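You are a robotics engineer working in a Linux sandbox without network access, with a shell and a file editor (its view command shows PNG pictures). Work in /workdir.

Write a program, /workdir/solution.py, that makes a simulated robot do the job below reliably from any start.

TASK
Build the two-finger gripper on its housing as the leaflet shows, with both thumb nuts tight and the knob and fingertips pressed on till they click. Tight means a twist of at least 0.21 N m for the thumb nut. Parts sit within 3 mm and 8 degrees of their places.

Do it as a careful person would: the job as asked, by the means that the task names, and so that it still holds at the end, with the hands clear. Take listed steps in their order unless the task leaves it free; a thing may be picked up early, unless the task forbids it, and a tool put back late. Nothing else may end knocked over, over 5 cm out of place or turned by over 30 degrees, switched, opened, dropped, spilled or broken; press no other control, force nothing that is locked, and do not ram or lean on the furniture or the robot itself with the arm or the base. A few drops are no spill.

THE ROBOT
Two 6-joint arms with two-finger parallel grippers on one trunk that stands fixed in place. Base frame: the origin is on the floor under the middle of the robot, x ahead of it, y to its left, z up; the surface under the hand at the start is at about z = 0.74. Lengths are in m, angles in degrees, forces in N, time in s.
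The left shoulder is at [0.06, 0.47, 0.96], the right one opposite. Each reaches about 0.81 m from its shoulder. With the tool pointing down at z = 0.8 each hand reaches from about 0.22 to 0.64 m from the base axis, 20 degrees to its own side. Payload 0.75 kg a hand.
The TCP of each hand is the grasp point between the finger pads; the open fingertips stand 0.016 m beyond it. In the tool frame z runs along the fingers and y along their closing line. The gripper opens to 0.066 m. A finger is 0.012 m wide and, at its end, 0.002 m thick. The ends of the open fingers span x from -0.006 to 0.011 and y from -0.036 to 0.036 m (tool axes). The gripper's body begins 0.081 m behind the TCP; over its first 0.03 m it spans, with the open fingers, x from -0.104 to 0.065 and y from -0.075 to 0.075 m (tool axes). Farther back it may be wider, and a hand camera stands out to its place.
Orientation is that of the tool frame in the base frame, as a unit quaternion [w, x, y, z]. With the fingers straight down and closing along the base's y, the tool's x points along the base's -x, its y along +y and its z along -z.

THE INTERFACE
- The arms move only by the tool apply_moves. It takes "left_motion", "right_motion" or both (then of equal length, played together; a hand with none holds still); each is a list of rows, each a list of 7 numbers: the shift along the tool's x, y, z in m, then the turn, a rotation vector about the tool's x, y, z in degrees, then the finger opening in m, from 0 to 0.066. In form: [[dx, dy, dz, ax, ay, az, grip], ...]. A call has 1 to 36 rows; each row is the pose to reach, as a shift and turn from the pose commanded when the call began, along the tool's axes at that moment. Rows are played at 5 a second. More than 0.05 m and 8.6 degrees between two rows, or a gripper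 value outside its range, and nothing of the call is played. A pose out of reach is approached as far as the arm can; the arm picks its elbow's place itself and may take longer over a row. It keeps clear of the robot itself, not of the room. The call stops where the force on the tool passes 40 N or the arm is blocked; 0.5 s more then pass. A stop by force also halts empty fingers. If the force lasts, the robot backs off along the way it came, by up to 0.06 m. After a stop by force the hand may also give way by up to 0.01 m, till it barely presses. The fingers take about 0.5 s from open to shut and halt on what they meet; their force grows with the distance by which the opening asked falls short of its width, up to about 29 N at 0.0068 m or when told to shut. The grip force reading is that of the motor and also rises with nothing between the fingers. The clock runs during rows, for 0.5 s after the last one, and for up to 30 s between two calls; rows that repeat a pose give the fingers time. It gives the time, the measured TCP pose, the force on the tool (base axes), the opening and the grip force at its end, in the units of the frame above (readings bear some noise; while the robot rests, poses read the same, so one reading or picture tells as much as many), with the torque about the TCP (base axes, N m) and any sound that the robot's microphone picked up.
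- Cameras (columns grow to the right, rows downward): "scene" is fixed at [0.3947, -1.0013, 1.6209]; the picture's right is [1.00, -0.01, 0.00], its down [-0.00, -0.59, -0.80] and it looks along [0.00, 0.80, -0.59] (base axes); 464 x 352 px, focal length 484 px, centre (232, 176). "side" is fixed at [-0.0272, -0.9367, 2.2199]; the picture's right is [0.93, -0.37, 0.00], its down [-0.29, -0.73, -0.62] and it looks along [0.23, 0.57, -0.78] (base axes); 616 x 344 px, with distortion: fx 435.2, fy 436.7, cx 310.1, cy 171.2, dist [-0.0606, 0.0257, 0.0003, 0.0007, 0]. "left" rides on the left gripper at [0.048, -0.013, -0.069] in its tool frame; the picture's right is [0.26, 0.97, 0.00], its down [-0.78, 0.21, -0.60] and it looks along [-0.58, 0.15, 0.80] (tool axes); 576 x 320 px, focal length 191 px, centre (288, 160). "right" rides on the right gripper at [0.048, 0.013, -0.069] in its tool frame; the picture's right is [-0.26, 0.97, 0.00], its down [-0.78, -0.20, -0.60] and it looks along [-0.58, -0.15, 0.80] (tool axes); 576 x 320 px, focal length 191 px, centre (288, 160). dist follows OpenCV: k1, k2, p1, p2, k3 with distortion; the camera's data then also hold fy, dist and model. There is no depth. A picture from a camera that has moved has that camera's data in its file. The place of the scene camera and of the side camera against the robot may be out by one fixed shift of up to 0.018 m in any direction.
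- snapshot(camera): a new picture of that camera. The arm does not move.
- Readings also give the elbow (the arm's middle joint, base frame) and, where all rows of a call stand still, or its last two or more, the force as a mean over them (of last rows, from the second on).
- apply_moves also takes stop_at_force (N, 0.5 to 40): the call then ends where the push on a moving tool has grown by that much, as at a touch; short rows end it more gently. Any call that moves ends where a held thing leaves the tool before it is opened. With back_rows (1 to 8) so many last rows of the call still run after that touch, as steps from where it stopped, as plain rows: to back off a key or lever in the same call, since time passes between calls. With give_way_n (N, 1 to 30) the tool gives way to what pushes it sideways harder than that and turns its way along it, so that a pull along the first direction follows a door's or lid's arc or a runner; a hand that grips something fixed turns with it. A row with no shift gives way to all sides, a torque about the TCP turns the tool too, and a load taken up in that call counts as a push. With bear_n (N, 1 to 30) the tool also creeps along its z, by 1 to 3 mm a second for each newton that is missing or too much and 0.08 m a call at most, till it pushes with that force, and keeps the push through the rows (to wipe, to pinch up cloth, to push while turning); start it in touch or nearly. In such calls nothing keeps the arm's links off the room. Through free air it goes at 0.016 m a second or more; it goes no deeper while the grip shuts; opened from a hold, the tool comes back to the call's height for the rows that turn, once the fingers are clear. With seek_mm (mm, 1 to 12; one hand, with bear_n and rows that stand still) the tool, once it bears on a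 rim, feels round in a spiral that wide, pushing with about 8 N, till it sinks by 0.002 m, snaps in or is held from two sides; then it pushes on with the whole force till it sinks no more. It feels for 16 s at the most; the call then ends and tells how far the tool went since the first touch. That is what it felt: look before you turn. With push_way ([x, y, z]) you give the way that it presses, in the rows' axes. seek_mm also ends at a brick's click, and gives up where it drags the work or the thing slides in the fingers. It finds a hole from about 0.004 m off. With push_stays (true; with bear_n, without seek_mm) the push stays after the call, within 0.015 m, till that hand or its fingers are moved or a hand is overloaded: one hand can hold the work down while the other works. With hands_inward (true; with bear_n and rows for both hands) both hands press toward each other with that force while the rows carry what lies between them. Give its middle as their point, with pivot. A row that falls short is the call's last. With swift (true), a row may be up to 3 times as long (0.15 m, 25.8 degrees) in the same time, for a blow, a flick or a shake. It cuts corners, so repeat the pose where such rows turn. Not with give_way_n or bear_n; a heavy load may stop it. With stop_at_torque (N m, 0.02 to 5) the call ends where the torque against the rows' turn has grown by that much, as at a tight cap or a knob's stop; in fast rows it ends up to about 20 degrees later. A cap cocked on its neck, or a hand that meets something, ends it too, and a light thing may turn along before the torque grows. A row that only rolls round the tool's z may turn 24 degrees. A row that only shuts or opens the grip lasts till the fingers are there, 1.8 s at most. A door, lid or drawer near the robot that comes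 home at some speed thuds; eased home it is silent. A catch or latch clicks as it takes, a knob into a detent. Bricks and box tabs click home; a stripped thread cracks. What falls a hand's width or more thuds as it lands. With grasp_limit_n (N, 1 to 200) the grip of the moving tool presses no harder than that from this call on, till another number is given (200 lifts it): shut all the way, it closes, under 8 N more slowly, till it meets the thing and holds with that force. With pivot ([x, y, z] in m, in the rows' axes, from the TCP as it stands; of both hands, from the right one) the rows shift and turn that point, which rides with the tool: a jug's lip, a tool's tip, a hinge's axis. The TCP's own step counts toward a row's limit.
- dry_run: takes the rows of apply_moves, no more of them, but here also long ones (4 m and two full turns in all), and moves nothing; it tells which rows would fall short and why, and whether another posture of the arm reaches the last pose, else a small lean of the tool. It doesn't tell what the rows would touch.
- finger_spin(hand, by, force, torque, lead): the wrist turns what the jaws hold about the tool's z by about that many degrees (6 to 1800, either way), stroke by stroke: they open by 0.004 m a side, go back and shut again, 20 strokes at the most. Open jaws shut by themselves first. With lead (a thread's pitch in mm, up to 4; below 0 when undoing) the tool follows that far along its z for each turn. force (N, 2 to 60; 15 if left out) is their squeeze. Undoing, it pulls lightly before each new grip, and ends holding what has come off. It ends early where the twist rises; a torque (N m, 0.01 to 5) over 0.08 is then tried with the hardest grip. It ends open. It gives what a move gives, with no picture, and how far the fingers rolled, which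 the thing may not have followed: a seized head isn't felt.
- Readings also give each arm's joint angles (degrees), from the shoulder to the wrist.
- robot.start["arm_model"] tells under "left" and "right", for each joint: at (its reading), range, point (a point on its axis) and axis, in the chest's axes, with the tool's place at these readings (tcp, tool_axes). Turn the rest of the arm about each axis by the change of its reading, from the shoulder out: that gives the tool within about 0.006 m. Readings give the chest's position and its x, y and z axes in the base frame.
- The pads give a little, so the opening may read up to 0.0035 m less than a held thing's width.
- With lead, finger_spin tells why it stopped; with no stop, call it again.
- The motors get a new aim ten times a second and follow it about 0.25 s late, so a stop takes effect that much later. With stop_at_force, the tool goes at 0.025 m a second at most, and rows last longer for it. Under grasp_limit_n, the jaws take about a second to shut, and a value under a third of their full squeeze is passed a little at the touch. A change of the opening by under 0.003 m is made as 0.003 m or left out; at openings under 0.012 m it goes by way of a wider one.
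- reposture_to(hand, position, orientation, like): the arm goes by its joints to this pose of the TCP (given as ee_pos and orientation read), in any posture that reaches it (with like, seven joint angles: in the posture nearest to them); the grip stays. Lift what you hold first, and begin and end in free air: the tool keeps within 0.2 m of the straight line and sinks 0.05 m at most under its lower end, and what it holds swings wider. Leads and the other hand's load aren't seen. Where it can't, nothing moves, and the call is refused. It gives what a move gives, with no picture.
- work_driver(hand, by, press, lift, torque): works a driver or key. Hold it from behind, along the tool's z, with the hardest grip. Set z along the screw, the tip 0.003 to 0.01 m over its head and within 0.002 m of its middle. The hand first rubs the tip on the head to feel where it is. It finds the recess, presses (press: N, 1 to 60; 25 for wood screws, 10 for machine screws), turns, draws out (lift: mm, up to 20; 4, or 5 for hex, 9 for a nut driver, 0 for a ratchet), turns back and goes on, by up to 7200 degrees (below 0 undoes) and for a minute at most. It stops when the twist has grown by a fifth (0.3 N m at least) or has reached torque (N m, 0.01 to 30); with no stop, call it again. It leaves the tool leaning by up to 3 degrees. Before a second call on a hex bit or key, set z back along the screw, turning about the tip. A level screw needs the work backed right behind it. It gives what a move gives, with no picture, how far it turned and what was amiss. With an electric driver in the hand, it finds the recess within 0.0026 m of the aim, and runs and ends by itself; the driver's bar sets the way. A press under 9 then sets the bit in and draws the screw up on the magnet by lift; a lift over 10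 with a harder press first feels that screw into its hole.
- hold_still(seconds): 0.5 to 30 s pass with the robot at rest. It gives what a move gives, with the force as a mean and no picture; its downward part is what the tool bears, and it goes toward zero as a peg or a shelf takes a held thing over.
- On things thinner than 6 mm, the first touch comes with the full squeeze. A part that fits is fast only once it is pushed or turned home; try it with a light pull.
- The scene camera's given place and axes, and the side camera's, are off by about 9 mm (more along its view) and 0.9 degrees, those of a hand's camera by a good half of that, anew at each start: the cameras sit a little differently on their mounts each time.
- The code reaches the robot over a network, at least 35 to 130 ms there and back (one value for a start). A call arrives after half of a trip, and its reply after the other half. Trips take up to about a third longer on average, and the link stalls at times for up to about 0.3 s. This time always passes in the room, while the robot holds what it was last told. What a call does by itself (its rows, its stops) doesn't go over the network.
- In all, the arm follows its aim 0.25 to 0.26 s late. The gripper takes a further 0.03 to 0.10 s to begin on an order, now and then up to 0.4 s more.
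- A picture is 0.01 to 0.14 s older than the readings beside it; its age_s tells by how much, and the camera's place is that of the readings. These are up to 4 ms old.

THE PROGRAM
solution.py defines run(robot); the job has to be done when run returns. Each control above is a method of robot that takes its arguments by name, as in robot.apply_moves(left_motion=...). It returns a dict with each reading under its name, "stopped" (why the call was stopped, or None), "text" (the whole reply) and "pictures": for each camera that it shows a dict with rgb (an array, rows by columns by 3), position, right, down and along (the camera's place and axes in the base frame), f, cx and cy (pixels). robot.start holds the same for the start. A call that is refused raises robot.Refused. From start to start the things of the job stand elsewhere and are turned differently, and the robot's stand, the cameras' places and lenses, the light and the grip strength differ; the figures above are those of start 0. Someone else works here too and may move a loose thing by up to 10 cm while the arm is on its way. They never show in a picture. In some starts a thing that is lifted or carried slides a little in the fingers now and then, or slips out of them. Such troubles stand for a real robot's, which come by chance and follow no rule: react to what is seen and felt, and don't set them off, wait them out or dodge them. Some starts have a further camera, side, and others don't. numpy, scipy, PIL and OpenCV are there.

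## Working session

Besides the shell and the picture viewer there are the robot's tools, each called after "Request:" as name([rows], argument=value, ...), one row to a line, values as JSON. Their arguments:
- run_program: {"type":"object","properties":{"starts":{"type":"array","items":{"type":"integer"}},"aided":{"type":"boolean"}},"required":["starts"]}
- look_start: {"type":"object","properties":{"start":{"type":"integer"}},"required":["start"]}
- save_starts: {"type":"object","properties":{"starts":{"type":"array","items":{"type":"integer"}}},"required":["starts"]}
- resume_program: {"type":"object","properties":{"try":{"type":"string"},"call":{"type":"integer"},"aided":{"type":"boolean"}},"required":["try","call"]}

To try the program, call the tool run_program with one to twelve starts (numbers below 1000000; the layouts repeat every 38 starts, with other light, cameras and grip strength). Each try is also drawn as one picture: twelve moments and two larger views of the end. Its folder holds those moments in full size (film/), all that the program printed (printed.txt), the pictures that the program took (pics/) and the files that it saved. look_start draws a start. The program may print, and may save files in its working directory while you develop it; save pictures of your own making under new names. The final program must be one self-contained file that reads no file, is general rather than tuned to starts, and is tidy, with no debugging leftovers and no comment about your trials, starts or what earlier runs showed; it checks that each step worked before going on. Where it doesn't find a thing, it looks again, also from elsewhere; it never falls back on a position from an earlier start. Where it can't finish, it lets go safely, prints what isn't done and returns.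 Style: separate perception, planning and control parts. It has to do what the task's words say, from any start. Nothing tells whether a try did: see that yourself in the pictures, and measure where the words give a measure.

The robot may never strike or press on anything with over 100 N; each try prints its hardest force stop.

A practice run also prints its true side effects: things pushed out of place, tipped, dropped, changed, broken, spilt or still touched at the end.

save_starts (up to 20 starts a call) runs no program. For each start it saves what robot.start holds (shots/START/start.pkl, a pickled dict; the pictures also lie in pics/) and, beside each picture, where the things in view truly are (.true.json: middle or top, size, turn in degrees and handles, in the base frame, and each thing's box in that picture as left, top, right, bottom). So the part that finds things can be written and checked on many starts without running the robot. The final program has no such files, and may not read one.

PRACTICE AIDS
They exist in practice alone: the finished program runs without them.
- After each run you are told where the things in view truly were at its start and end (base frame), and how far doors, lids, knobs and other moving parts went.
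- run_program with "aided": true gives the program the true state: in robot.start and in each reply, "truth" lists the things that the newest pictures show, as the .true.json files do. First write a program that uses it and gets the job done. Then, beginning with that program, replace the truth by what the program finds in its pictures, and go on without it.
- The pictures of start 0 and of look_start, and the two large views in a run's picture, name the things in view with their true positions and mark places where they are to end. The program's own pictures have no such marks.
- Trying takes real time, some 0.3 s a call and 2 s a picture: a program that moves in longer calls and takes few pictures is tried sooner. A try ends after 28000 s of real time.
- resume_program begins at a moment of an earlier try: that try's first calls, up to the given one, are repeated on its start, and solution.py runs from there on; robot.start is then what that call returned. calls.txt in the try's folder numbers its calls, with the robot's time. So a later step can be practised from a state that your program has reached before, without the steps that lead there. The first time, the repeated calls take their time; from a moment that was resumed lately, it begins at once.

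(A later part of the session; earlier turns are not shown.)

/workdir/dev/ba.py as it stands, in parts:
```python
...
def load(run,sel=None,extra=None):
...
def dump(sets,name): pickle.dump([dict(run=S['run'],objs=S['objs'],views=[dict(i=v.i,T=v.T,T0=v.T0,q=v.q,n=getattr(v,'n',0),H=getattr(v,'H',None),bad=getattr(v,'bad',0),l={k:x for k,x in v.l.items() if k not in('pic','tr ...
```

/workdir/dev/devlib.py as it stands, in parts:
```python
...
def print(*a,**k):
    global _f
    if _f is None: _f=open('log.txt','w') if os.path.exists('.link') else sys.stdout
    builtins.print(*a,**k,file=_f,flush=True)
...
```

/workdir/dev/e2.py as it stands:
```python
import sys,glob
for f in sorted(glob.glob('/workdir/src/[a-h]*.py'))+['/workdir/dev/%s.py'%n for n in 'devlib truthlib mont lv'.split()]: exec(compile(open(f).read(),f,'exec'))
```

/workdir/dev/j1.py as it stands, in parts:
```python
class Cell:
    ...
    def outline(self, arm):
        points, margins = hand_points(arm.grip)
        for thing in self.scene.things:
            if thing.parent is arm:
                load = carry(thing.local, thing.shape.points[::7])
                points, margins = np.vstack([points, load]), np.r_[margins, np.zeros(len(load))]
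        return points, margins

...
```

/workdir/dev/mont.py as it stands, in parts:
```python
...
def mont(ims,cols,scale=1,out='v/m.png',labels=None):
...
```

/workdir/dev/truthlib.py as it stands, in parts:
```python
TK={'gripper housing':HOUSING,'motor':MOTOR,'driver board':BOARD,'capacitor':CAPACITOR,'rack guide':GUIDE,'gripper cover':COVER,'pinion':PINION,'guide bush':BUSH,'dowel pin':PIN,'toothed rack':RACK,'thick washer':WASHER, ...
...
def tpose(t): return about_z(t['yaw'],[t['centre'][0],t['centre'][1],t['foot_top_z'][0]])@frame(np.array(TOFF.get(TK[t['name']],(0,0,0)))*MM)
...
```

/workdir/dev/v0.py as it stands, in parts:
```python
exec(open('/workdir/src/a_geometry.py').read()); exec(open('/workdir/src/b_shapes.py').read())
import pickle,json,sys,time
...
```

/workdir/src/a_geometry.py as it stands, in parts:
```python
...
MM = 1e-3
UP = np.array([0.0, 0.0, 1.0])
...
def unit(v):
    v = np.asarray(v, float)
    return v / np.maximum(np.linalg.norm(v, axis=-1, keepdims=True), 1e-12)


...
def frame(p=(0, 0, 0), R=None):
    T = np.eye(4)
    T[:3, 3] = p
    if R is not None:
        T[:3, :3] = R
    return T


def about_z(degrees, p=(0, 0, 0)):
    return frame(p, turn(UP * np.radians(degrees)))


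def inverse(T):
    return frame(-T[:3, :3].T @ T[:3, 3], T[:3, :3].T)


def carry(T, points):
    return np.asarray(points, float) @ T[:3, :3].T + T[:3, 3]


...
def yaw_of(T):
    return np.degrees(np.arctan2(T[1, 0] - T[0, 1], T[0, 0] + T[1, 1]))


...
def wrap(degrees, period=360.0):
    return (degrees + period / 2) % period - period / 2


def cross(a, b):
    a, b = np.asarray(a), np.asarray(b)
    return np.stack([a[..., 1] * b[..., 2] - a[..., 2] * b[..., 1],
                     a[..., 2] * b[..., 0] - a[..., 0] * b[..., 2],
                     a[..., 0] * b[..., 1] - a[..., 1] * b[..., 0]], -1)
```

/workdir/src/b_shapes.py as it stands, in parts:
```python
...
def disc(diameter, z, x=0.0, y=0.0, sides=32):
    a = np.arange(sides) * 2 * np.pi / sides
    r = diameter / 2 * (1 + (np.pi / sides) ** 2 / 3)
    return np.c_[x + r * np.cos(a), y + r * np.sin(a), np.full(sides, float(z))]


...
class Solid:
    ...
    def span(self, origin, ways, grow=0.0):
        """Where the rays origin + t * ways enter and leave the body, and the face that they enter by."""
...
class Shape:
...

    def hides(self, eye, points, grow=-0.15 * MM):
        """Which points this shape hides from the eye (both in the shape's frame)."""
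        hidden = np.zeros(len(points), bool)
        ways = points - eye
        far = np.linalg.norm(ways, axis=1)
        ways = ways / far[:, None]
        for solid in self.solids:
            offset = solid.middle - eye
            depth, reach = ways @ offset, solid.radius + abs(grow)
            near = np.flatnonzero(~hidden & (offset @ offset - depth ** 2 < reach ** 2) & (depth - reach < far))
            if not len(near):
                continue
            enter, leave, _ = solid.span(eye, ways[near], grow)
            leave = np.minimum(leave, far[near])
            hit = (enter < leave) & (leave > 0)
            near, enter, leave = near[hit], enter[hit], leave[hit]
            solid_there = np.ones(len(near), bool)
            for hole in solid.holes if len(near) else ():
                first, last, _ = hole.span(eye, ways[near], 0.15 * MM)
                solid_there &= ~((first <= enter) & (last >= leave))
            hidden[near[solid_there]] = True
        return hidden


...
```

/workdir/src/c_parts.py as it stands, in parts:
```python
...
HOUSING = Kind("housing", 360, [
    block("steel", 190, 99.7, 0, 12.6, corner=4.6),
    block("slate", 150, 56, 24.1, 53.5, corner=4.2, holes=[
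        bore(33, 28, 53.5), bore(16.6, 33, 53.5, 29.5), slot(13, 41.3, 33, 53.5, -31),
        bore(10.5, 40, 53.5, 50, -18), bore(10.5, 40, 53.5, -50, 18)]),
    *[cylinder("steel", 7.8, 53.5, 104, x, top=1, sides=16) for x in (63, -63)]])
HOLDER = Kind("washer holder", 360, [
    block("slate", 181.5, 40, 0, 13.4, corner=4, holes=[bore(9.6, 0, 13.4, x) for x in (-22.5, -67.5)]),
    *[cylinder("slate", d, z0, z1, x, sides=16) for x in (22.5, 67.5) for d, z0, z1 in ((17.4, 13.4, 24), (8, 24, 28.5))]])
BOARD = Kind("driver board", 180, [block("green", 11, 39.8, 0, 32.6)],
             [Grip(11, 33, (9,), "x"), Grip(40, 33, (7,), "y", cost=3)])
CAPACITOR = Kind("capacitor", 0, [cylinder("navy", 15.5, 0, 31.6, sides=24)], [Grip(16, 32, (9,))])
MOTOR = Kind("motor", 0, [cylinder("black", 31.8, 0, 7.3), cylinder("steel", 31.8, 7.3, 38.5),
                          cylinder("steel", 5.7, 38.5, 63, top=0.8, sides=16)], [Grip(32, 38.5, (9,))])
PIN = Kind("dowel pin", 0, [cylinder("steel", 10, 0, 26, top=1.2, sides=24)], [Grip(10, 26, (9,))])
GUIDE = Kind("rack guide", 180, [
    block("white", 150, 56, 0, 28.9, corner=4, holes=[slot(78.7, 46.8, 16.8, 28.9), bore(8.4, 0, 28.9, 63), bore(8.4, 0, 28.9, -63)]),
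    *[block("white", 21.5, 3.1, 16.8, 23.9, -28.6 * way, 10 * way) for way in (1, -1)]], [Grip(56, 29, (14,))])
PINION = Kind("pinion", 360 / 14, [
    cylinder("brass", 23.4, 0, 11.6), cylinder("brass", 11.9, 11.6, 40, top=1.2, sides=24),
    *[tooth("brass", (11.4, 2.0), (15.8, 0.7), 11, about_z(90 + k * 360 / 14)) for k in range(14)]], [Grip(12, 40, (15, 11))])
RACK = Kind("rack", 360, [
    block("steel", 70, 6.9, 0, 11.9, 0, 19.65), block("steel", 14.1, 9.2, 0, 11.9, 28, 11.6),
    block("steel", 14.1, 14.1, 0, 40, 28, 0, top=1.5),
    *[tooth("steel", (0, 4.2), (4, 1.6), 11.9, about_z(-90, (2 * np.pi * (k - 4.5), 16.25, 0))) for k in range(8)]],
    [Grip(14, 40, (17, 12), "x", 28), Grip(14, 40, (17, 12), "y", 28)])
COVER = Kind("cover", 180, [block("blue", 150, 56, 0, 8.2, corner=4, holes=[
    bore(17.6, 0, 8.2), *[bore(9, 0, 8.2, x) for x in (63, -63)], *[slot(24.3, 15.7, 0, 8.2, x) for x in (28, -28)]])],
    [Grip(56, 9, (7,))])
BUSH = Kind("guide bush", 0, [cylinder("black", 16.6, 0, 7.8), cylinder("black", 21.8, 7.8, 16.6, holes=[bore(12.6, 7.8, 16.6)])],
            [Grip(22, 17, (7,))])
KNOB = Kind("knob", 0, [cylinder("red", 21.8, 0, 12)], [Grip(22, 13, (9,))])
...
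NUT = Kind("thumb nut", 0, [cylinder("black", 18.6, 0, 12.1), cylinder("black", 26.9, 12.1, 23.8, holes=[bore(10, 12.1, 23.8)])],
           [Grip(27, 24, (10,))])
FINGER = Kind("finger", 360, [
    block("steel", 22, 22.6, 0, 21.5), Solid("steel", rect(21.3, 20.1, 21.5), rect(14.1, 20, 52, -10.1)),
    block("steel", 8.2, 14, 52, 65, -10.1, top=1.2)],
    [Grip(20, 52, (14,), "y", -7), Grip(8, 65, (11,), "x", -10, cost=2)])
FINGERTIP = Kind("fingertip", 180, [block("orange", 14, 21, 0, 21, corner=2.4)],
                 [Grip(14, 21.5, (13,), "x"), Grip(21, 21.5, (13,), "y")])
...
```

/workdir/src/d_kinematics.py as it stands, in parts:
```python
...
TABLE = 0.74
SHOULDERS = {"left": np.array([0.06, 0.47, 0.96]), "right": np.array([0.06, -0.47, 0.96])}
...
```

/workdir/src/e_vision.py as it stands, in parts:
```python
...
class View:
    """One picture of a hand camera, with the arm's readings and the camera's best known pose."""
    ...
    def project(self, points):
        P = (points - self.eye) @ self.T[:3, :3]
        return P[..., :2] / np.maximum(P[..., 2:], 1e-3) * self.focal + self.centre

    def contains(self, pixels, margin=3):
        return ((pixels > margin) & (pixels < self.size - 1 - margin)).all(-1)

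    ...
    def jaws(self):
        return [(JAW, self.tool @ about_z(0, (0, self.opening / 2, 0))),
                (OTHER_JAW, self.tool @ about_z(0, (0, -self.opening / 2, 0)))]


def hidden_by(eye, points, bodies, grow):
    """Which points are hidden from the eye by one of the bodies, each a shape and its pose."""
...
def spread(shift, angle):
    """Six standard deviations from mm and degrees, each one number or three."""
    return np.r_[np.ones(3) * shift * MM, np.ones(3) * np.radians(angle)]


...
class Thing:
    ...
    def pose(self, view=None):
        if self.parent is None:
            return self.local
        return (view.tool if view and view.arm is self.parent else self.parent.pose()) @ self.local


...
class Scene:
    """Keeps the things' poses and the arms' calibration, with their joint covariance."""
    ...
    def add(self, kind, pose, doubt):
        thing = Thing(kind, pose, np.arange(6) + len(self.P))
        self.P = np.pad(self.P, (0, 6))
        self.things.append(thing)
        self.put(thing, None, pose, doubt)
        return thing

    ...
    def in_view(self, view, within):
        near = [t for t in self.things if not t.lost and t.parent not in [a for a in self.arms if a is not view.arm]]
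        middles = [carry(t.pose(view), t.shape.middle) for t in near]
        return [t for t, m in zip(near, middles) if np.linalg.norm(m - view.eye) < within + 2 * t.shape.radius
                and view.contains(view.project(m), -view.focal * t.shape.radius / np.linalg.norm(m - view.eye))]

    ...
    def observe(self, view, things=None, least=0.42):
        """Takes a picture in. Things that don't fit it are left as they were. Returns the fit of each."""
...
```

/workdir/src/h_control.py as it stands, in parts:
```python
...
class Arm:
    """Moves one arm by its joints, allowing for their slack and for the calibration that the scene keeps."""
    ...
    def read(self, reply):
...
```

```bash
cd /workdir; cat > dev/e3.py <<'E'
exec(open('/workdir/dev/e2.py').read())
TK['fingertip']=FINGERTIP
class FakeRobot:
    def __init__(s,start): s.start=start
def load_survey(s,run='024'):
    start,out=pickle.load(open(f'/workdir/runs/{run}_start{s}/survey.pkl','rb'))
    arms={side:Arm(FakeRobot(start),side) for side in SHOULDERS}; scene=Scene(list(arms.values())); views=[]; T={}
    for o in out:
        tr=o['truth'] or []
        for t in (tr['things'] if isinstance(tr,dict) else tr): T[(t['name'],tuple(np.round(t['centre'][:2],2)))]=t
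        if o['side']=='scene': continue
        arm=arms[o['side']]; arm.read(o['reply']); views.append(View(dict(o['pic'],rgb=cv2.imdecode(o['pic']['rgb'],1)),arm))
    return scene,views,list(T.values()),start
STARTS=[0,1,2,3,4,5,6,7,8,12,13,26]
E
python3 - <<'E'
exec(open('dev/e3.py').read())
import collections
for s in STARTS:
    sc,V,T,st=load_survey(s); print(s,len(V),len(T),{k:n for k,n in collections.Counter(t['name'] for t in T).items() if k not in TK})
print(T[0],[t for t in T if t['name'] not in TK][:2])
sc,V,T,st=load_survey(12)
mont([v.rgb for v in V[:12]],3)
E
```

```text
0 22 19 {}
1 22 16 {}
2 22 17 {}
3 22 16 {}
4 22 16 {}
5 22 17 {}
6 22 16 {}
7 22 17 {}
8 22 16 {}
12 22 16 {}
13 22 16 {}
26 22 16 {}
{'name': 'gripper housing', 'centre': [0.494, -0.067, 0.792], 'size': [0.19, 0.1, 0.104], 'yaw': -88.0, 'tilt': 0, 'foot_top_z': [0.74, 0.844]} []
```

View /workdir/v/m.png

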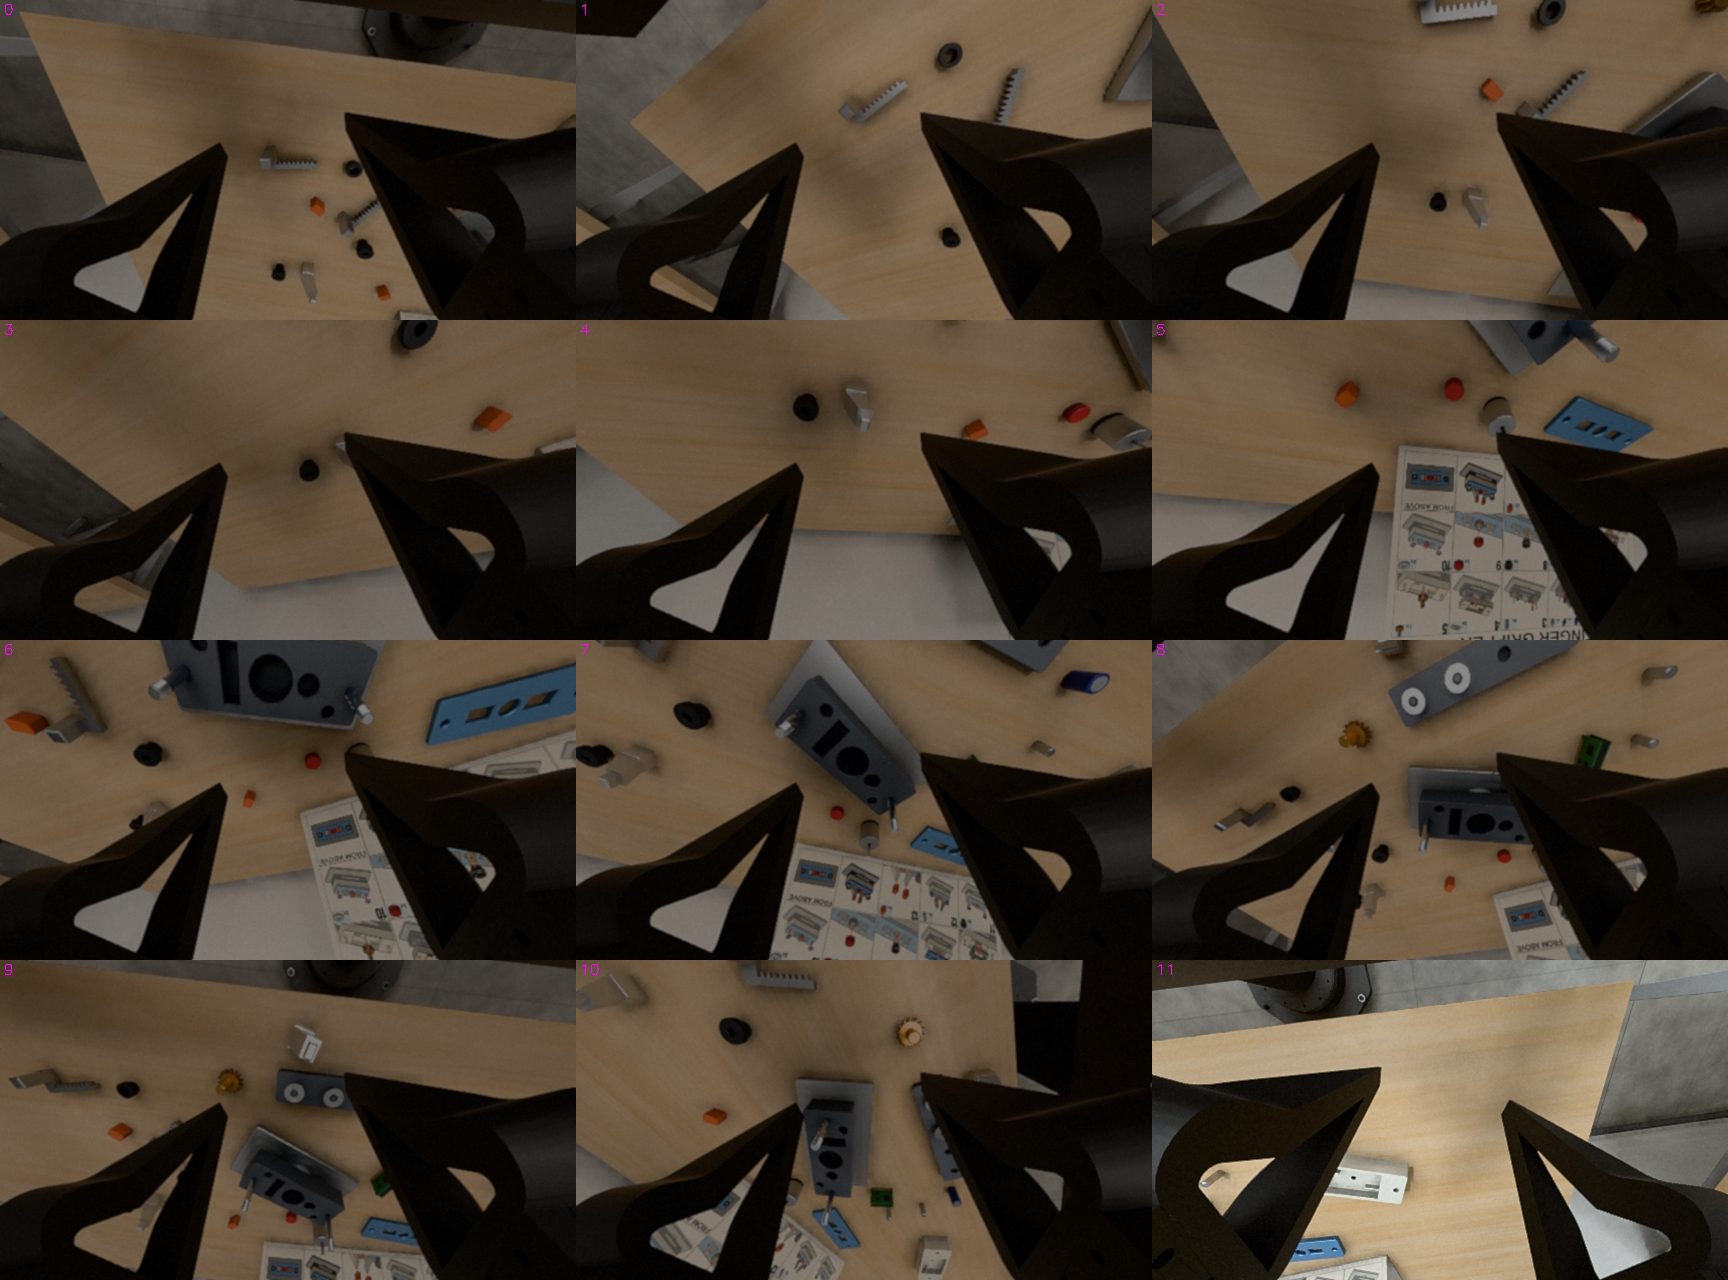

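```bash
cd /workdir; cat > dev/t30.py <<'E'
exec(open('dev/e3.py').read())
out={}
for s in STARTS:
    sc,V,T,st=load_survey(s); t0=time.time()
    for t in T:
        k=TK[t['name']]; sc.add(k,tpose(t),spread([.5,.5,.05],[.02,.02,.5 if k.period else .01]))
    H=[t for t in sc.things if t.kind is HOUSING][0]
    Q=[]
    for i in (7,8,6,9,10,18,19,17,20,21): sc.observe(V[i],[H])
    for i in list(range(10,-1,-1))+list(range(21,10,-1)):
        T0=V[i].T.copy(); f=sc.observe(V[i],sc.in_view(V[i],.35)); Q+=[x.quality for t,x in f.items() if x.seen>8 and isinstance(t,Thing)]
    print(s,'%.1fs'%(time.time()-t0),len(Q),np.percentile(Q,[5,25,50,75]),[a.offsets for a in sc.arms][0])
    out[s]=[(v.T,v.tool) for v in V]
pickle.dump(out,open('dev/cal.pkl','wb'))
E
python3 dev/t30.py
```

```text
0 1.8s 90 [0.33 0.54 0.62 0.7 ] [ 1.39 -1.02  0.82 -3.43 -0.82  1.07]
1 1.8s 94 [0.44 0.56 0.64 0.71] [-0.05 -0.11 -0.15  0.18  0.25 -0.26]
2 1.6s 101 [0.5  0.58 0.66 0.74] [ 0.2  -0.46  0.24 -0.71 -0.41 -2.16]
3 1.6s 87 [0.46 0.6  0.67 0.73] [-1.59 -0.03  0.06  3.46 -0.82  3.14]
4 1.4s 82 [0.54 0.63 0.69 0.74] [-1.77  0.23 -0.24  3.25 -0.84  0.8 ]
5 1.8s 100 [0.38 0.5  0.58 0.67] [ 0.1  -0.64  0.53 -0.57 -0.68  2.93]
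6 2.2s 108 [0.38 0.54 0.65 0.72] [ 0.23  0.27 -0.46  0.03  0.87 -0.15]
7 2.0s 113 [0.42 0.62 0.7  0.76] [ 2.29  1.21 -1.65 -3.8   3.95 -0.87]
8 2.1s 103 [0.38 0.56 0.62 0.7 ] [-0.13  0.96 -1.53  1.54  2.65 -0.09]
12 1.8s 101 [0.41 0.57 0.65 0.72] [-0.62  0.05 -0.14  1.51  0.03  0.17]
13 1.8s 87 [0.33 0.54 0.64 0.71] [ 0.37 -0.07 -0.05 -0.65  0.19  6.19]
26 1.8s 104 [0.48 0.58 0.66 0.73] [-0.27  1.56 -2.2   2.58  3.99  1.13]
```

```bash
cd /workdir; python3 - <<'E'
import re
s=open('src/b_shapes.py').read()
s=s.replace('''    def hides(self, eye, points, grow=-0.15 * MM):''','''    def surface(self, eye, count):
        """About count points of the surface, evenly spread as the eye sees it, their colours and the solid angle of each."""
        ahead = unit(self.middle - eye)
        across = unit(cross(ahead, np.eye(3)[np.abs(ahead).argmin()]))
        axes = np.array([across, cross(ahead, across)])
        flat = (self.corners - eye) @ axes.T / np.maximum((self.corners - eye) @ ahead, 0.01)[:, None]
        pitch = np.sqrt(np.ptp(flat, axis=0).prod() / count / 2)
        grid = np.meshgrid(*[np.arange(a + pitch / 2, b, pitch) for a, b in zip(flat.min(0), flat.max(0))])
        ways = ahead + np.stack(grid, -1).reshape(-1, 2) @ axes
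        depth, owner = np.full(len(ways), np.inf), np.full(len(ways), -1)
        for k, solid in enumerate(self.solids):
            enter, leave, _ = solid.span(eye, ways)
            hit = (enter < leave) & (enter < depth)
            depth[hit], owner[hit] = enter[hit], k
            for hole in solid.holes:
                first, last, _ = hole.span(eye, ways, 0.15 * MM)
                owner[hit & (first <= enter) & (last >= enter)] = -1
        return (eye + ways * np.minimum(depth, 9)[:, None])[owner >= 0], [self.solids[k].colour for k in owner[owner >= 0]], pitch ** 2

    def hides(self, eye, points, grow=-0.15 * MM):''')
open('src/b_shapes.py','w').write(s)
E
cat > dev/t31.py <<'E'
exec(open('dev/e3.py').read())
def silhouette(view,bodies,grow=0):
    mask=np.zeros(view.size[::-1],np.uint8)
    for shape,T in bodies:
        for solid in shape.solids:
            P=carry(T,solid.corners)
            if ((P-view.eye)@view.T[:3,2]).min()>2*MM: cv2.fillConvexPoly(mask,cv2.convexHull(np.clip(view.project(P),-2e4,2e4).round().astype(np.int32)),1)
    return cv2.dilate(mask,np.ones((2*grow+1,)*2,np.uint8))>0
def hues(view):
    rgb=cv2.GaussianBlur(view.rgb.astype(np.float32),(0,0),0.7)
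    warm=(rgb[...,0]>1.2*rgb[...,2])&(rgb[...,1]>1.05*rgb[...,2])&(rgb[...,0]>0.5*np.percentile(rgb[::4,::4,0],80))
    wood=np.median(rgb[warm],0)
    logs=np.log(rgb/wood+0.1)-np.log(1.1)
    f=np.dstack([logs.mean(2),logs[...,0]-logs[...,1],logs[...,2]-logs[...,1]])
    return f,wood
cal=pickle.load(open('dev/cal.pkl','rb'))
if __name__=='__main__':
    D={}
    for s in STARTS:
        sc,V,T,st=load_survey(s); B=[(TK[t['name']].shape,tpose(t)) for t in T]; W=[]
        for v,(Tc,tool) in zip(V,cal[s]):
            v.T,v.tool,v.eye=Tc,tool,Tc[:3,3]; f,w=hues(v); W.append(w); jm=silhouette(v,v.jaws(),4)
            for k,(sh,P) in enumerate(B):
                if np.linalg.norm(P[:3,3]-v.eye)>.36 or not v.contains(v.project(P[:3,3])): continue
                pts,col,_=sh.surface(carry(inverse(P),v.eye),60); pts=carry(P,pts); uv=v.project(pts); ok=v.contains(uv)&~hidden_by(v.eye,pts,B[:k]+B[k+1:],1*MM); u=uv.round().astype(int)
                for i in np.flatnonzero(ok):
                    if not jm[u[i,1],u[i,0]]: D.setdefault(col[i]+('/'+T[k]['name'][-6:] if col[i] in('steel','black') else ''),[]).append(np.r_[f[u[i,1],u[i,0]],s])
            G=np.c_[np.random.uniform(.25,.56,300),np.random.uniform(-.4,.4,300),np.full(300,.74)]; uv=v.project(G); ok=v.contains(uv)&~hidden_by(v.eye,G,B,5*MM); u=uv[ok].round().astype(int); u=u[~jm[u[:,1],u[:,0]]]
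            D.setdefault('wood',[]).extend(np.c_[f[u[:,1],u[:,0]],np.full(len(u),s)])
        print(s,np.median(W[:11],0).round(),np.median(W[11:],0).round(),np.std(W[:11],0).round())
    for k,d in sorted(D.items()):
        d=np.array(d); print('%-14s'%k,len(d),*[np.percentile(d[:,i],[5,25,50,75,95]) for i in range(3)])
    pickle.dump(D,open('dev/col.pkl','wb'))
E
python3 dev/t31.py
```

```text
0 [239. 204. 166.] [237. 204. 165.] [9. 9. 7.]
1 [224. 180. 145.] [218. 186. 150.] [11.  9.  8.]
2 [207. 177. 144.] [204. 172. 138.] [8. 7. 6.]
3 [222. 189. 149.] [243. 204. 162.] [10.  8.  7.]
4 [194. 164. 136.] [189. 162. 133.] [14. 11. 10.]
5 [218. 184. 155.] [202. 165. 136.] [14. 13. 11.]
6 [196. 166. 134.] [207. 172. 137.] [12. 11.  9.]
7 [231. 197. 158.] [227. 180. 137.] [7. 7. 6.]
8 [241. 213. 190.] [241. 205. 175.] [14. 13. 12.]
12 [110.  90.  66.] [190. 168. 132.] [5. 5. 4.]
13 [224. 197. 170.] [228. 201. 168.] [8. 8. 8.]
26 [194. 163. 129.] [219. 182. 145.] [6. 5. 5.]
black/e bush   3331 [-1.97 -1.52 -1.23 -0.92 -0.47] [-0.11 -0.05  0.01  0.09  0.22] [-0.22 -0.05  0.05  0.19  0.26]
black/mb nut   160 [-1.79 -1.19 -0.94 -0.82 -0.72] [-0.14 -0.14 -0.12 -0.02  0.11] [-0.2   0.08  0.21  0.22  0.22]
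black/motor    262 [-1.68 -1.2  -0.89 -0.6  -0.37] [0.   0.03 0.06 0.11 0.19] [-0.36 -0.17 -0.09 -0.05 -0.  ]
blue           4509 [-0.61 -0.24 -0.2  -0.15 -0.07] [-0.55 -0.52 -0.49 -0.45 -0.24] [0.28 0.44 0.46 0.48 0.5 ]
brass          3634 [-1.27 -0.98 -0.8  -0.54 -0.2 ] [0.08 0.15 0.21 0.28 0.33] [-1.39 -1.04 -0.75 -0.45 -0.14]
green          4002 [-1.77 -1.21 -0.94 -0.7  -0.4 ] [-0.68 -0.39 -0.23 -0.12  0.02] [-0.76 -0.41 -0.14  0.    0.23]
navy           3792 [-1.35 -1.03 -0.57 -0.11  0.24] [-0.34 -0.18 -0.14 -0.04  0.03] [0.16 0.25 0.43 0.76 0.95]
orange         552 [-1.06 -0.93 -0.56 -0.39 -0.26] [0.22 0.41 0.48 0.56 0.6 ] [-1.03 -0.81 -0.46 -0.25 -0.13]
red            1732 [-1.26 -0.74 -0.6  -0.46 -0.29] [0.25 0.62 0.83 0.96 1.08] [-0.32 -0.03  0.05  0.1   0.15]
slate          1974 [-1.14 -0.75 -0.6  -0.49 -0.2 ] [-0.22 -0.2  -0.19 -0.16 -0.1 ] [0.17 0.27 0.29 0.31 0.33]
steel/d rack   5550 [-0.83 -0.53 -0.31 -0.12  0.1 ] [-0.16 -0.14 -0.08 -0.    0.05] [-0.09  0.01  0.14  0.21  0.24]
steel/el pin   7787 [-0.65 -0.46 -0.32 -0.1   0.16] [-0.15 -0.09 -0.01  0.01  0.04] [-0.1  -0.03  0.03  0.15  0.23]
steel/finger   7318 [-0.46 -0.28 -0.17 -0.05  0.18] [-0.15 -0.11 -0.05 -0.02  0.01] [-0.01  0.04  0.1   0.18  0.22]
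steel/motor    3119 [-0.64 -0.42 -0.2  -0.04  0.21] [-0.17 -0.16 -0.11  0.    0.03] [-0.06 -0.    0.18  0.24  0.26]
steel/ousing   2189 [-1.   -0.57 -0.35 -0.18  0.11] [-0.17 -0.16 -0.15 -0.13  0.01] [-0.    0.21  0.23  0.25  0.29]
steel/washer   4933 [-0.61 -0.12  0.07  0.21  0.35] [-0.18 -0.17 -0.16 -0.16 -0.14] [0.19 0.22 0.24 0.25 0.29]
white          2650 [-0.32  0.    0.18  0.25  0.33] [-0.15 -0.14 -0.13 -0.09 -0.05] [0.07 0.12 0.16 0.17 0.19]
wood           14480 [-0.28 -0.05  0.01  0.04  0.1 ] [-0.03 -0.01 -0.    0.01  0.02] [-0.04 -0.02  0.    0.02  0.04]
```

```bash
cd /workdir; cat > src/f_finding.py <<'E'


# ======================================================================================
# Perception: finding things
# ======================================================================================

# Ranges of brightness, red over green and blue over green, all as logarithms against the table's wood.
COLOURS = {
    "black": ((-9, -0.2, -0.25), (-0.8, 0.2, 0.28)), "blue": ((-0.8, -0.7, 0.3), (0.2, -0.35, 0.7)),
    "brass": ((-1.4, 0.08, -1.6), (0.2, 0.33, -0.25)), "green": ((-1.9, -0.9, -0.9), (-0.4, -0.14, 0.03)),
    "navy": ((-1.6, -0.4, 0.36), (-0.3, 0.05, 1.2)), "orange": ((-1.1, 0.38, -1.2), (0.0, 0.66, -0.2)),
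    "red": ((-1.3, 0.55, -0.2), (-0.1, 1.3, 0.25)), "slate": ((-1.4, -0.26, 0.18), (-0.35, -0.09, 0.38)),
    "steel": ((-0.85, -0.2, -0.08), (0.5, 0.04, 0.28)), "white": ((-0.15, -0.19, 0.07), (0.6, -0.06, 0.26))}
COLOUR_BLUR = np.array([0.15, 0.04, 0.05], np.float32)


def silhouette(view, bodies, grow):
    """The pixels that bodies cover, and those within grow of them."""
    mask = np.zeros(view.size[::-1], np.uint8)
    for shape, T in bodies:
        for solid in shape.solids:
            corners = carry(T, solid.corners)
            corners = corners[(corners - view.eye) @ view.T[:3, 2] > 2 * MM]
            if len(corners) > 2:
                cv2.fillConvexPoly(mask, cv2.convexHull(np.clip(view.project(corners), -2e4, 2e4).round().astype(np.int32)), 1)
    return cv2.dilate(mask, np.ones((2 * grow + 1,) * 2, np.uint8)) > 0


def sample(image, pixels):
    return cv2.remap(image, pixels.astype(np.float32), None, cv2.INTER_LINEAR, borderMode=cv2.BORDER_CONSTANT)


class Clues:
    """A view's colours against the table's and its edges, wherever nothing known explains them."""

    def __init__(self, view):
        self.view = view
        rgb = cv2.GaussianBlur(view.rgb.astype(np.float32), (0, 0), 0.7)
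        red, green, blue = np.moveaxis(rgb, 2, 0)
        warm = (red > 1.15 * blue) & (green > 1.04 * blue) & (red > 0.5 * np.percentile(red[::4, ::4], 80))
        logs = np.log((rgb / (np.median(rgb[warm], 0) if warm.any() else np.float32(200)) + 0.1) / 1.1)
        light, redness, blueness = logs.mean(2), logs[..., 0] - logs[..., 1], logs[..., 2] - logs[..., 1]
        wooden = np.exp(-0.5 * ((redness / 0.035) ** 2 + (blueness / 0.055) ** 2)) * (light > -0.7)
        level = cv2.GaussianBlur(light * wooden, (0, 0), 12) / (cv2.GaussianBlur(wooden, (0, 0), 12) + 0.02)
        self.hues = np.dstack([light, redness, blueness, wooden * np.exp(-0.5 * ((light - level) / 0.16) ** 2)]).astype(np.float32)
        gx, gy = (cv2.Sobel(view.tones, cv2.CV_32F, *order) / 8 for order in ((1, 0), (0, 1)))
        tensor = np.dstack([(gx * gx).sum(2), (gx * gy).sum(2), (gy * gy).sum(2)])
        energy = tensor[..., :1] + tensor[..., 2:]
        self.edges = tensor / (energy + 0.25 * cv2.dilate(energy, np.ones((5, 5)))[..., None] + 0.016 ** 2) * 1.25
        self.explain([])

    def explain(self, bodies):
        self.open = (~(silhouette(self.view, self.view.jaws(), 5) | silhouette(self.view, bodies, 1))).astype(np.float32)

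    def colour(self, pixels, names):
        """From 1 where pixels have the named colours to -1 where they have not."""
        hues = sample(self.hues, pixels)
        low, high = (np.array([COLOURS[name][k] for name in names], np.float32) for k in (0, 1))
        within = np.exp(-0.5 * (((hues[..., :3] - np.clip(hues[..., :3], low, high)) / COLOUR_BLUR) ** 2).sum(-1))
        return within * (2 - 1.4 * hues[..., 3]) - 1

    def rate(self, shape, T, shifts):
        """For a shape at T moved by each shift: the evidence of its edges, that of its colours, and how much of it shows."""
        view, eye = self.view, carry(inverse(T), self.view.eye)
        chosen = np.flatnonzero(shape.outline(eye)[0])
        chosen = chosen[::len(chosen) // 160 + 1]
        chosen = chosen[~shape.hides(eye, shape.points[chosen])]
        faces, names, angle = shape.surface(eye, 50)
        if not len(chosen) or not len(faces):
            return np.zeros((3, len(shifts)))
        points = carry(T, shape.points[chosen])
        along = view.project(points + 0.1 * shape.steps[chosen] @ T[:3, :3].T) - view.project(points)
        lengths, (tx, ty) = np.linalg.norm(along, axis=1), unit(along).T
        pixels = view.project(points + shifts[:, None])
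        edges = (sample(self.edges, pixels) * np.c_[ty * ty - 0.4 * tx * tx, -2.8 * tx * ty, tx * tx - 0.4 * ty * ty]).sum(2)
        edges = (edges * sample(self.open, pixels)) @ lengths / (lengths.sum() + 1e-9)
        pixels = view.project(carry(T, faces) + shifts[:, None])
        shown = sample(self.open, pixels)
        size = view.focal * np.sqrt(angle * len(faces))
        return size * np.array([edges, (self.colour(pixels, names) * shown).mean(1), shown.mean(1)])


class Sighting:
    """A pose at which pictures show a kind of thing, and how well they do."""

    def __init__(self, pose, evidence, clues):
        self.pose, self.clues = pose, clues
        self.score = merit(evidence)
        self.edges, self.colour = evidence[:2] / (evidence[2] + 6)
        self.shown = evidence[2]


def merit(evidence):
    edges, colour, shown = evidence
    return edges + 0.4 * colour - 0.25 * shown


def level_grid(x0, x1, y0, y1, pitch):
    x, y = np.meshgrid(np.arange(x0, x1 + 1e-9, pitch), np.arange(y0, y1 + 1e-9, pitch), indexing="ij")
    return np.dstack([x, y, 0 * x])


def likely_places(shape, rest, all_clues, region, count):
    """The places in a region of the table at which the pictures have most of a shape's colour."""
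    pitch, corners = 4 * MM, carry(rest, shape.corners)
    grid = level_grid(*region, pitch) + [0, 0, TABLE + min(0.5 * corners[:, 2].max(), 0.02) + 0.02 * (shape is HOUSING.shape)]
    names = shape.surface(shape.middle + [0.1, 0.1, 0.3], 50)[1]
    name = max(set(names) - {"steel"} or {"steel"}, key=names.count) if names.count("steel") < 0.7 * len(names) else "steel"
    total, weight = np.zeros(grid.shape[:2]), np.zeros(grid.shape[:2])
    for clues in all_clues:
        pixels = clues.view.project(grid)
        shown = sample(clues.open, pixels) * np.minimum(0.25 / np.linalg.norm(grid - clues.view.eye, axis=2), 1) ** 3
        value = np.maximum(clues.colour(pixels, [name]), 0)
        if name == "steel":
            value = (value + sample(clues.edges, pixels)[..., ::2].sum(2)) / 2
        total, weight = total + shown * value, weight + shown
    width = np.ptp(corners[:, :2], axis=0).max()
    heat = cv2.GaussianBlur(total / (weight + 0.15), (0, 0), width / 4.5 / pitch)
    heat -= 0.7 * cv2.GaussianBlur(heat, (0, 0), (width / 2 + 8 * MM) / pitch)
    peaks = np.argwhere((heat >= cv2.dilate(heat, np.ones((7, 7)))) & (heat > 0.01))
    return [grid[i, j] * [1, 1, 0] + TABLE * UP for i, j in sorted(peaks, key=lambda p: -heat[tuple(p)])[:count]]


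def best_clues(all_clues, point, count=5):
    """The views that show a point best."""
    def worth(clues):
        ring = clues.view.project(point + disc(40, 0, sides=8) * MM)
        return sample(clues.open, ring[None]).mean() / max(np.linalg.norm(point - clues.view.eye), 0.2) ** 2

    return [c for c in sorted(all_clues, key=worth, reverse=True)[:count] if worth(c) > 1.5]


def search(shape, rest, period, clues, place, radius):
    """The best pose of a shape that rests on the table within radius of a place, turned any way."""
    corners = carry(rest, shape.corners)
    centred = frame(np.r_[-(corners.min(0) + corners.max(0))[:2] / 2, 0]) @ rest
    reach = np.ptp(corners[:, :2], axis=0).max() / 2

    def best(yaws, about, span, pitch):
        shifts = level_grid(-span, span, -span, span, pitch).reshape(-1, 3)
        results = []
        for yaw in yaws:
            evidence = sum(c.rate(shape, about_z(yaw, about) @ centred, shifts) for c in clues)
            k = merit(evidence).argmax()
            results.append((merit(evidence)[k], yaw, about + shifts[k], evidence[:, k]))
        return sorted(results, key=lambda r: -r[0])

    pitch = max(reach / 16, 1.6 * MM)
    step = min(np.degrees(2 * pitch / reach), period / 3) if period else 0
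    starts = []
    for result in best(np.arange(0, period, step) if period else [0], place, radius, pitch):
        if len(starts) < 3 and all(abs(wrap(result[1] - other[1], period)) > 2.1 * step for other in starts):
            starts.append(result)
    finals = []
    for _, yaw, about, _ in starts:
        for share in (0.4, 0.15):
            final = best(yaw + step * share * np.arange(-1, 2) if period else [0], about, 4 * pitch * share, pitch * share)[0]
            _, yaw, about, _ = final
        finals.append(final)
    _, yaw, about, evidence = max(finals, key=lambda r: r[0])
    return Sighting(about_z(yaw, about) @ centred, evidence, clues)


def sightings(kind, all_clues, region, count, rest=np.eye(4)):
    """Where in a region the pictures show a kind of thing, the best first."""
    found, shape = [], kind.shape
    for place in likely_places(shape, rest, all_clues, region, count):
        clues = best_clues(all_clues, place + 0.01 * UP)
        if clues:
            found.append(search(shape, rest, kind.period, clues, place, 8 * MM + 0.4 * shape.radius))
    return sorted(found, key=lambda s: -s.score)
E
cat > dev/t32.py <<'E'
exec(open('dev/e3.py').read())
cal=pickle.load(open('dev/cal.pkl','rb'))
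ORDER=[(HOUSING,1),(COVER,1),(HOLDER,1),(GUIDE,1),(BOARD,1),(CAPACITOR,1),(PINION,1),(KNOB,1),(FINGERTIP,2),(NUT,2),(BUSH,1),(MOTOR,1),(RACK,2),(FINGER,2),(PIN,2)]
for s in map(int,sys.argv[1:]):
    sc,V,T,st=load_survey(s); t0=time.time()
    for v,(Tc,tool) in zip(V,cal[s]): v.T,v.tool,v.eye=Tc,tool,Tc[:3,3]
    C=[Clues(v) for v in V]; B=[]; print('start',s,'%.1f'%(time.time()-t0))
    for k,n in ORDER:
        t0=time.time(); F=sightings(k,C,(.18,.70,-.54,.6),n+4); o=[]
        for f in F[:n+2]:
            tr=[tpose(t) for t in T if TK[t['name']] is k]; e='?'
            if tr: P=min(tr,key=lambda P:np.linalg.norm(P[:2,3]-f.pose[:2,3])); e='%.1fmm %.0fd'%(np.linalg.norm(P[:2,3]-f.pose[:2,3])*1e3,wrap(yaw_of(P)-yaw_of(f.pose),k.period) if k.period else 0)
            o.append('%.0f e%.2f c%.2f [%s]'%(f.score,f.edges,f.colour,e))
        print('  %-13s %.1fs'%(k.name,time.time()-t0),' | '.join(o))
        B+=[(k.shape,f.pose) for f in F[:n]]
        for c in C: c.explain(B)
E
python3 dev/t32.py 12 13
```

```text
start 12 0.6
  housing       5.2s 318 e0.67 c0.85 [0.2mm 1d] | 55 e0.29 c0.39 [273.1mm 149d] | 16 e0.21 c0.75 [621.3mm 154d]
  cover         0.9s 200 e0.74 c0.84 [0.3mm 0d]
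  washer holder 3.8s 89 e0.53 c0.55 [?] | 17 e0.31 c0.40 [?] | 16 e0.36 c0.25 [?]
  rack guide    3.6s 134 e0.70 c0.89 [0.9mm -1d] | 70 e0.29 c0.86 [278.0mm -27d] | 59 e0.34 c0.63 [458.9mm -28d]
  driver board  1.0s 40 e0.59 c0.25 [0.5mm 1d]
  capacitor     0.1s 24 e0.57 c-0.03 [0.4mm 0d]
  pinion        0.9s 27 e0.34 c0.55 [0.3mm 1d] | 2 e0.21 c0.31 [469.1mm -8d] | 2 e0.25 c0.12 [537.9mm 8d]
  knob          0.1s 43 e0.72 c0.20 [?]
  fingertip     0.9s 40 e0.67 c0.34 [?] | 38 e0.64 c0.40 [?]
  thumb nut     0.3s 56 e0.60 c0.75 [?] | 56 e0.62 c0.71 [?] | 10 e0.34 c0.03 [?] | 7 e0.21 c0.63 [?]
  guide bush    0.2s 35 e0.59 c0.55 [0.5mm 0d] | 6 e0.21 c0.67 [245.6mm 0d] | 4 e0.21 c0.27 [256.0mm 0d]
  motor         0.5s 24 e0.29 c0.42 [483.6mm 0d] | 22 e0.32 c0.31 [326.7mm 0d] | 15 e0.22 c0.37 [446.6mm 0d]
  rack          7.9s 53 e0.46 c0.75 [0.2mm -1d] | 45 e0.27 c0.95 [610.9mm -125d] | 21 e0.21 c0.86 [567.7mm 62d] | 20 e0.21 c0.87 [376.1mm 63d]
  finger        7.3s 42 e0.42 c0.58 [1.7mm 0d] | 28 e0.28 c0.86 [535.2mm -94d] | 23 e0.20 c0.65 [325.8mm -21d] | 20 e0.48 c0.53 [1.7mm 1d]
  dowel pin     0.3s 34 e0.53 c0.75 [0.8mm 0d] | 30 e0.49 c0.73 [0.5mm 0d] | 10 e0.18 c0.73 [515.9mm 0d] | 7 e0.22 c0.71 [270.9mm 0d]
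start 13 0.5
  housing       7.3s 306 e0.61 c0.93 [0.8mm -0d] | 48 e0.27 c0.33 [301.7mm 178d] | 15 e0.16 c0.37 [309.6mm 105d]
  cover         1.5s 217 e0.75 c0.87 [0.4mm 0d] | -45 e0.28 c-0.79 [398.6mm -11d]
  washer holder 5.4s 32 e0.37 c0.25 [?] | 5 e0.30 c0.36 [?] | -17 e0.22 c-0.20 [?]
  rack guide    3.3s 161 e0.70 c0.82 [0.5mm -0d] | 72 e0.26 c0.88 [276.8mm 12d] | 66 e0.28 c0.78 [422.0mm 13d]
  driver board  0.9s 41 e0.60 c0.17 [0.6mm 1d]
  capacitor     0.2s 43 e0.64 c0.28 [0.7mm 0d] | -1 e0.18 c-0.37 [280.3mm 0d] | -4 e0.19 c-0.05 [329.6mm 0d]
  pinion        0.5s 22 e0.43 c0.66 [0.0mm -2d] | -2 e0.14 c-0.39 [261.3mm -12d] | -2 e0.16 c-0.07 [201.3mm -12d]
  knob          0.2s 59 e0.76 c0.55 [?] | -21 e0.20 c-0.88 [?] | -23 e0.20 c-0.90 [?]
  fingertip     1.5s 45 e0.68 c0.43 [?] | 43 e0.71 c0.49 [?] | -14 e0.16 c-0.50 [?] | -17 e0.17 c-0.60 [?]
  thumb nut     0.2s 54 e0.70 c0.39 [?] | 47 e0.63 c0.60 [?] | 5 e0.11 c0.60 [?] | 5 e0.11 c0.64 [?]
  guide bush    0.2s 31 e0.57 c0.46 [0.3mm 0d] | 6 e0.10 c0.69 [491.0mm 0d] | 4 e0.12 c0.57 [615.6mm 0d]
  motor         0.4s 28 e0.32 c0.41 [449.7mm 0d] | 28 e0.26 c0.43 [478.4mm 0d] | 20 e0.36 c0.76 [208.3mm 0d]
  rack          11.6s 56 e0.41 c0.80 [0.3mm 0d] | 47 e0.33 c0.79 [442.2mm -100d] | 47 e0.27 c0.90 [554.9mm -81d] | 45 e0.25 c0.94 [496.6mm -100d]
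  finger        9.4s 62 e0.42 c0.72 [1.9mm 0d] | 36 e0.26 c0.86 [383.4mm 20d] | 16 e0.22 c0.77 [131.8mm 135d] | 15 e0.24 c0.84 [255.9mm -134d]
  dowel pin     0.3s 21 e0.47 c0.70 [1.2mm 0d] | 10 e0.14 c0.84 [117.6mm 0d] | 8 e0.15 c0.77 [264.8mm 0d] | 7 e0.15 c0.73 [267.7mm 0d]
```

```bash
cd /workdir; cat > dev/t33.py <<'E'
exec(open('dev/e3.py').read())
cal=pickle.load(open('dev/cal.pkl','rb')); ims=[]
for s in STARTS:
    sc,V,T,st=load_survey(s)
    for v,(Tc,tool) in zip(V,cal[s]): v.T,v.tool,v.eye=Tc,tool,Tc[:3,3]
    C=[Clues(v) for v in V]; G=level_grid(.05,.95,-.75,.75,.003)+[0,0,.74]
    tot=0;w=0;mx=0
    for c in C:
        px=c.view.project(G); o=sample(c.open,px)*(np.linalg.norm(G-c.view.eye,axis=2)<.5); wd=sample(c.hues,px)[...,3]; tot=tot+o*wd; w=w+o; mx=np.maximum(mx,o*wd)
    ims.append((np.dstack([mx,tot/(w+1e-3),.4*(w<.5)])*255).astype(np.uint8)[::-1,::-1])
mont(ims,3,labels=STARTS)
E
python3 dev/t33.py
```

```text
(no output)
```

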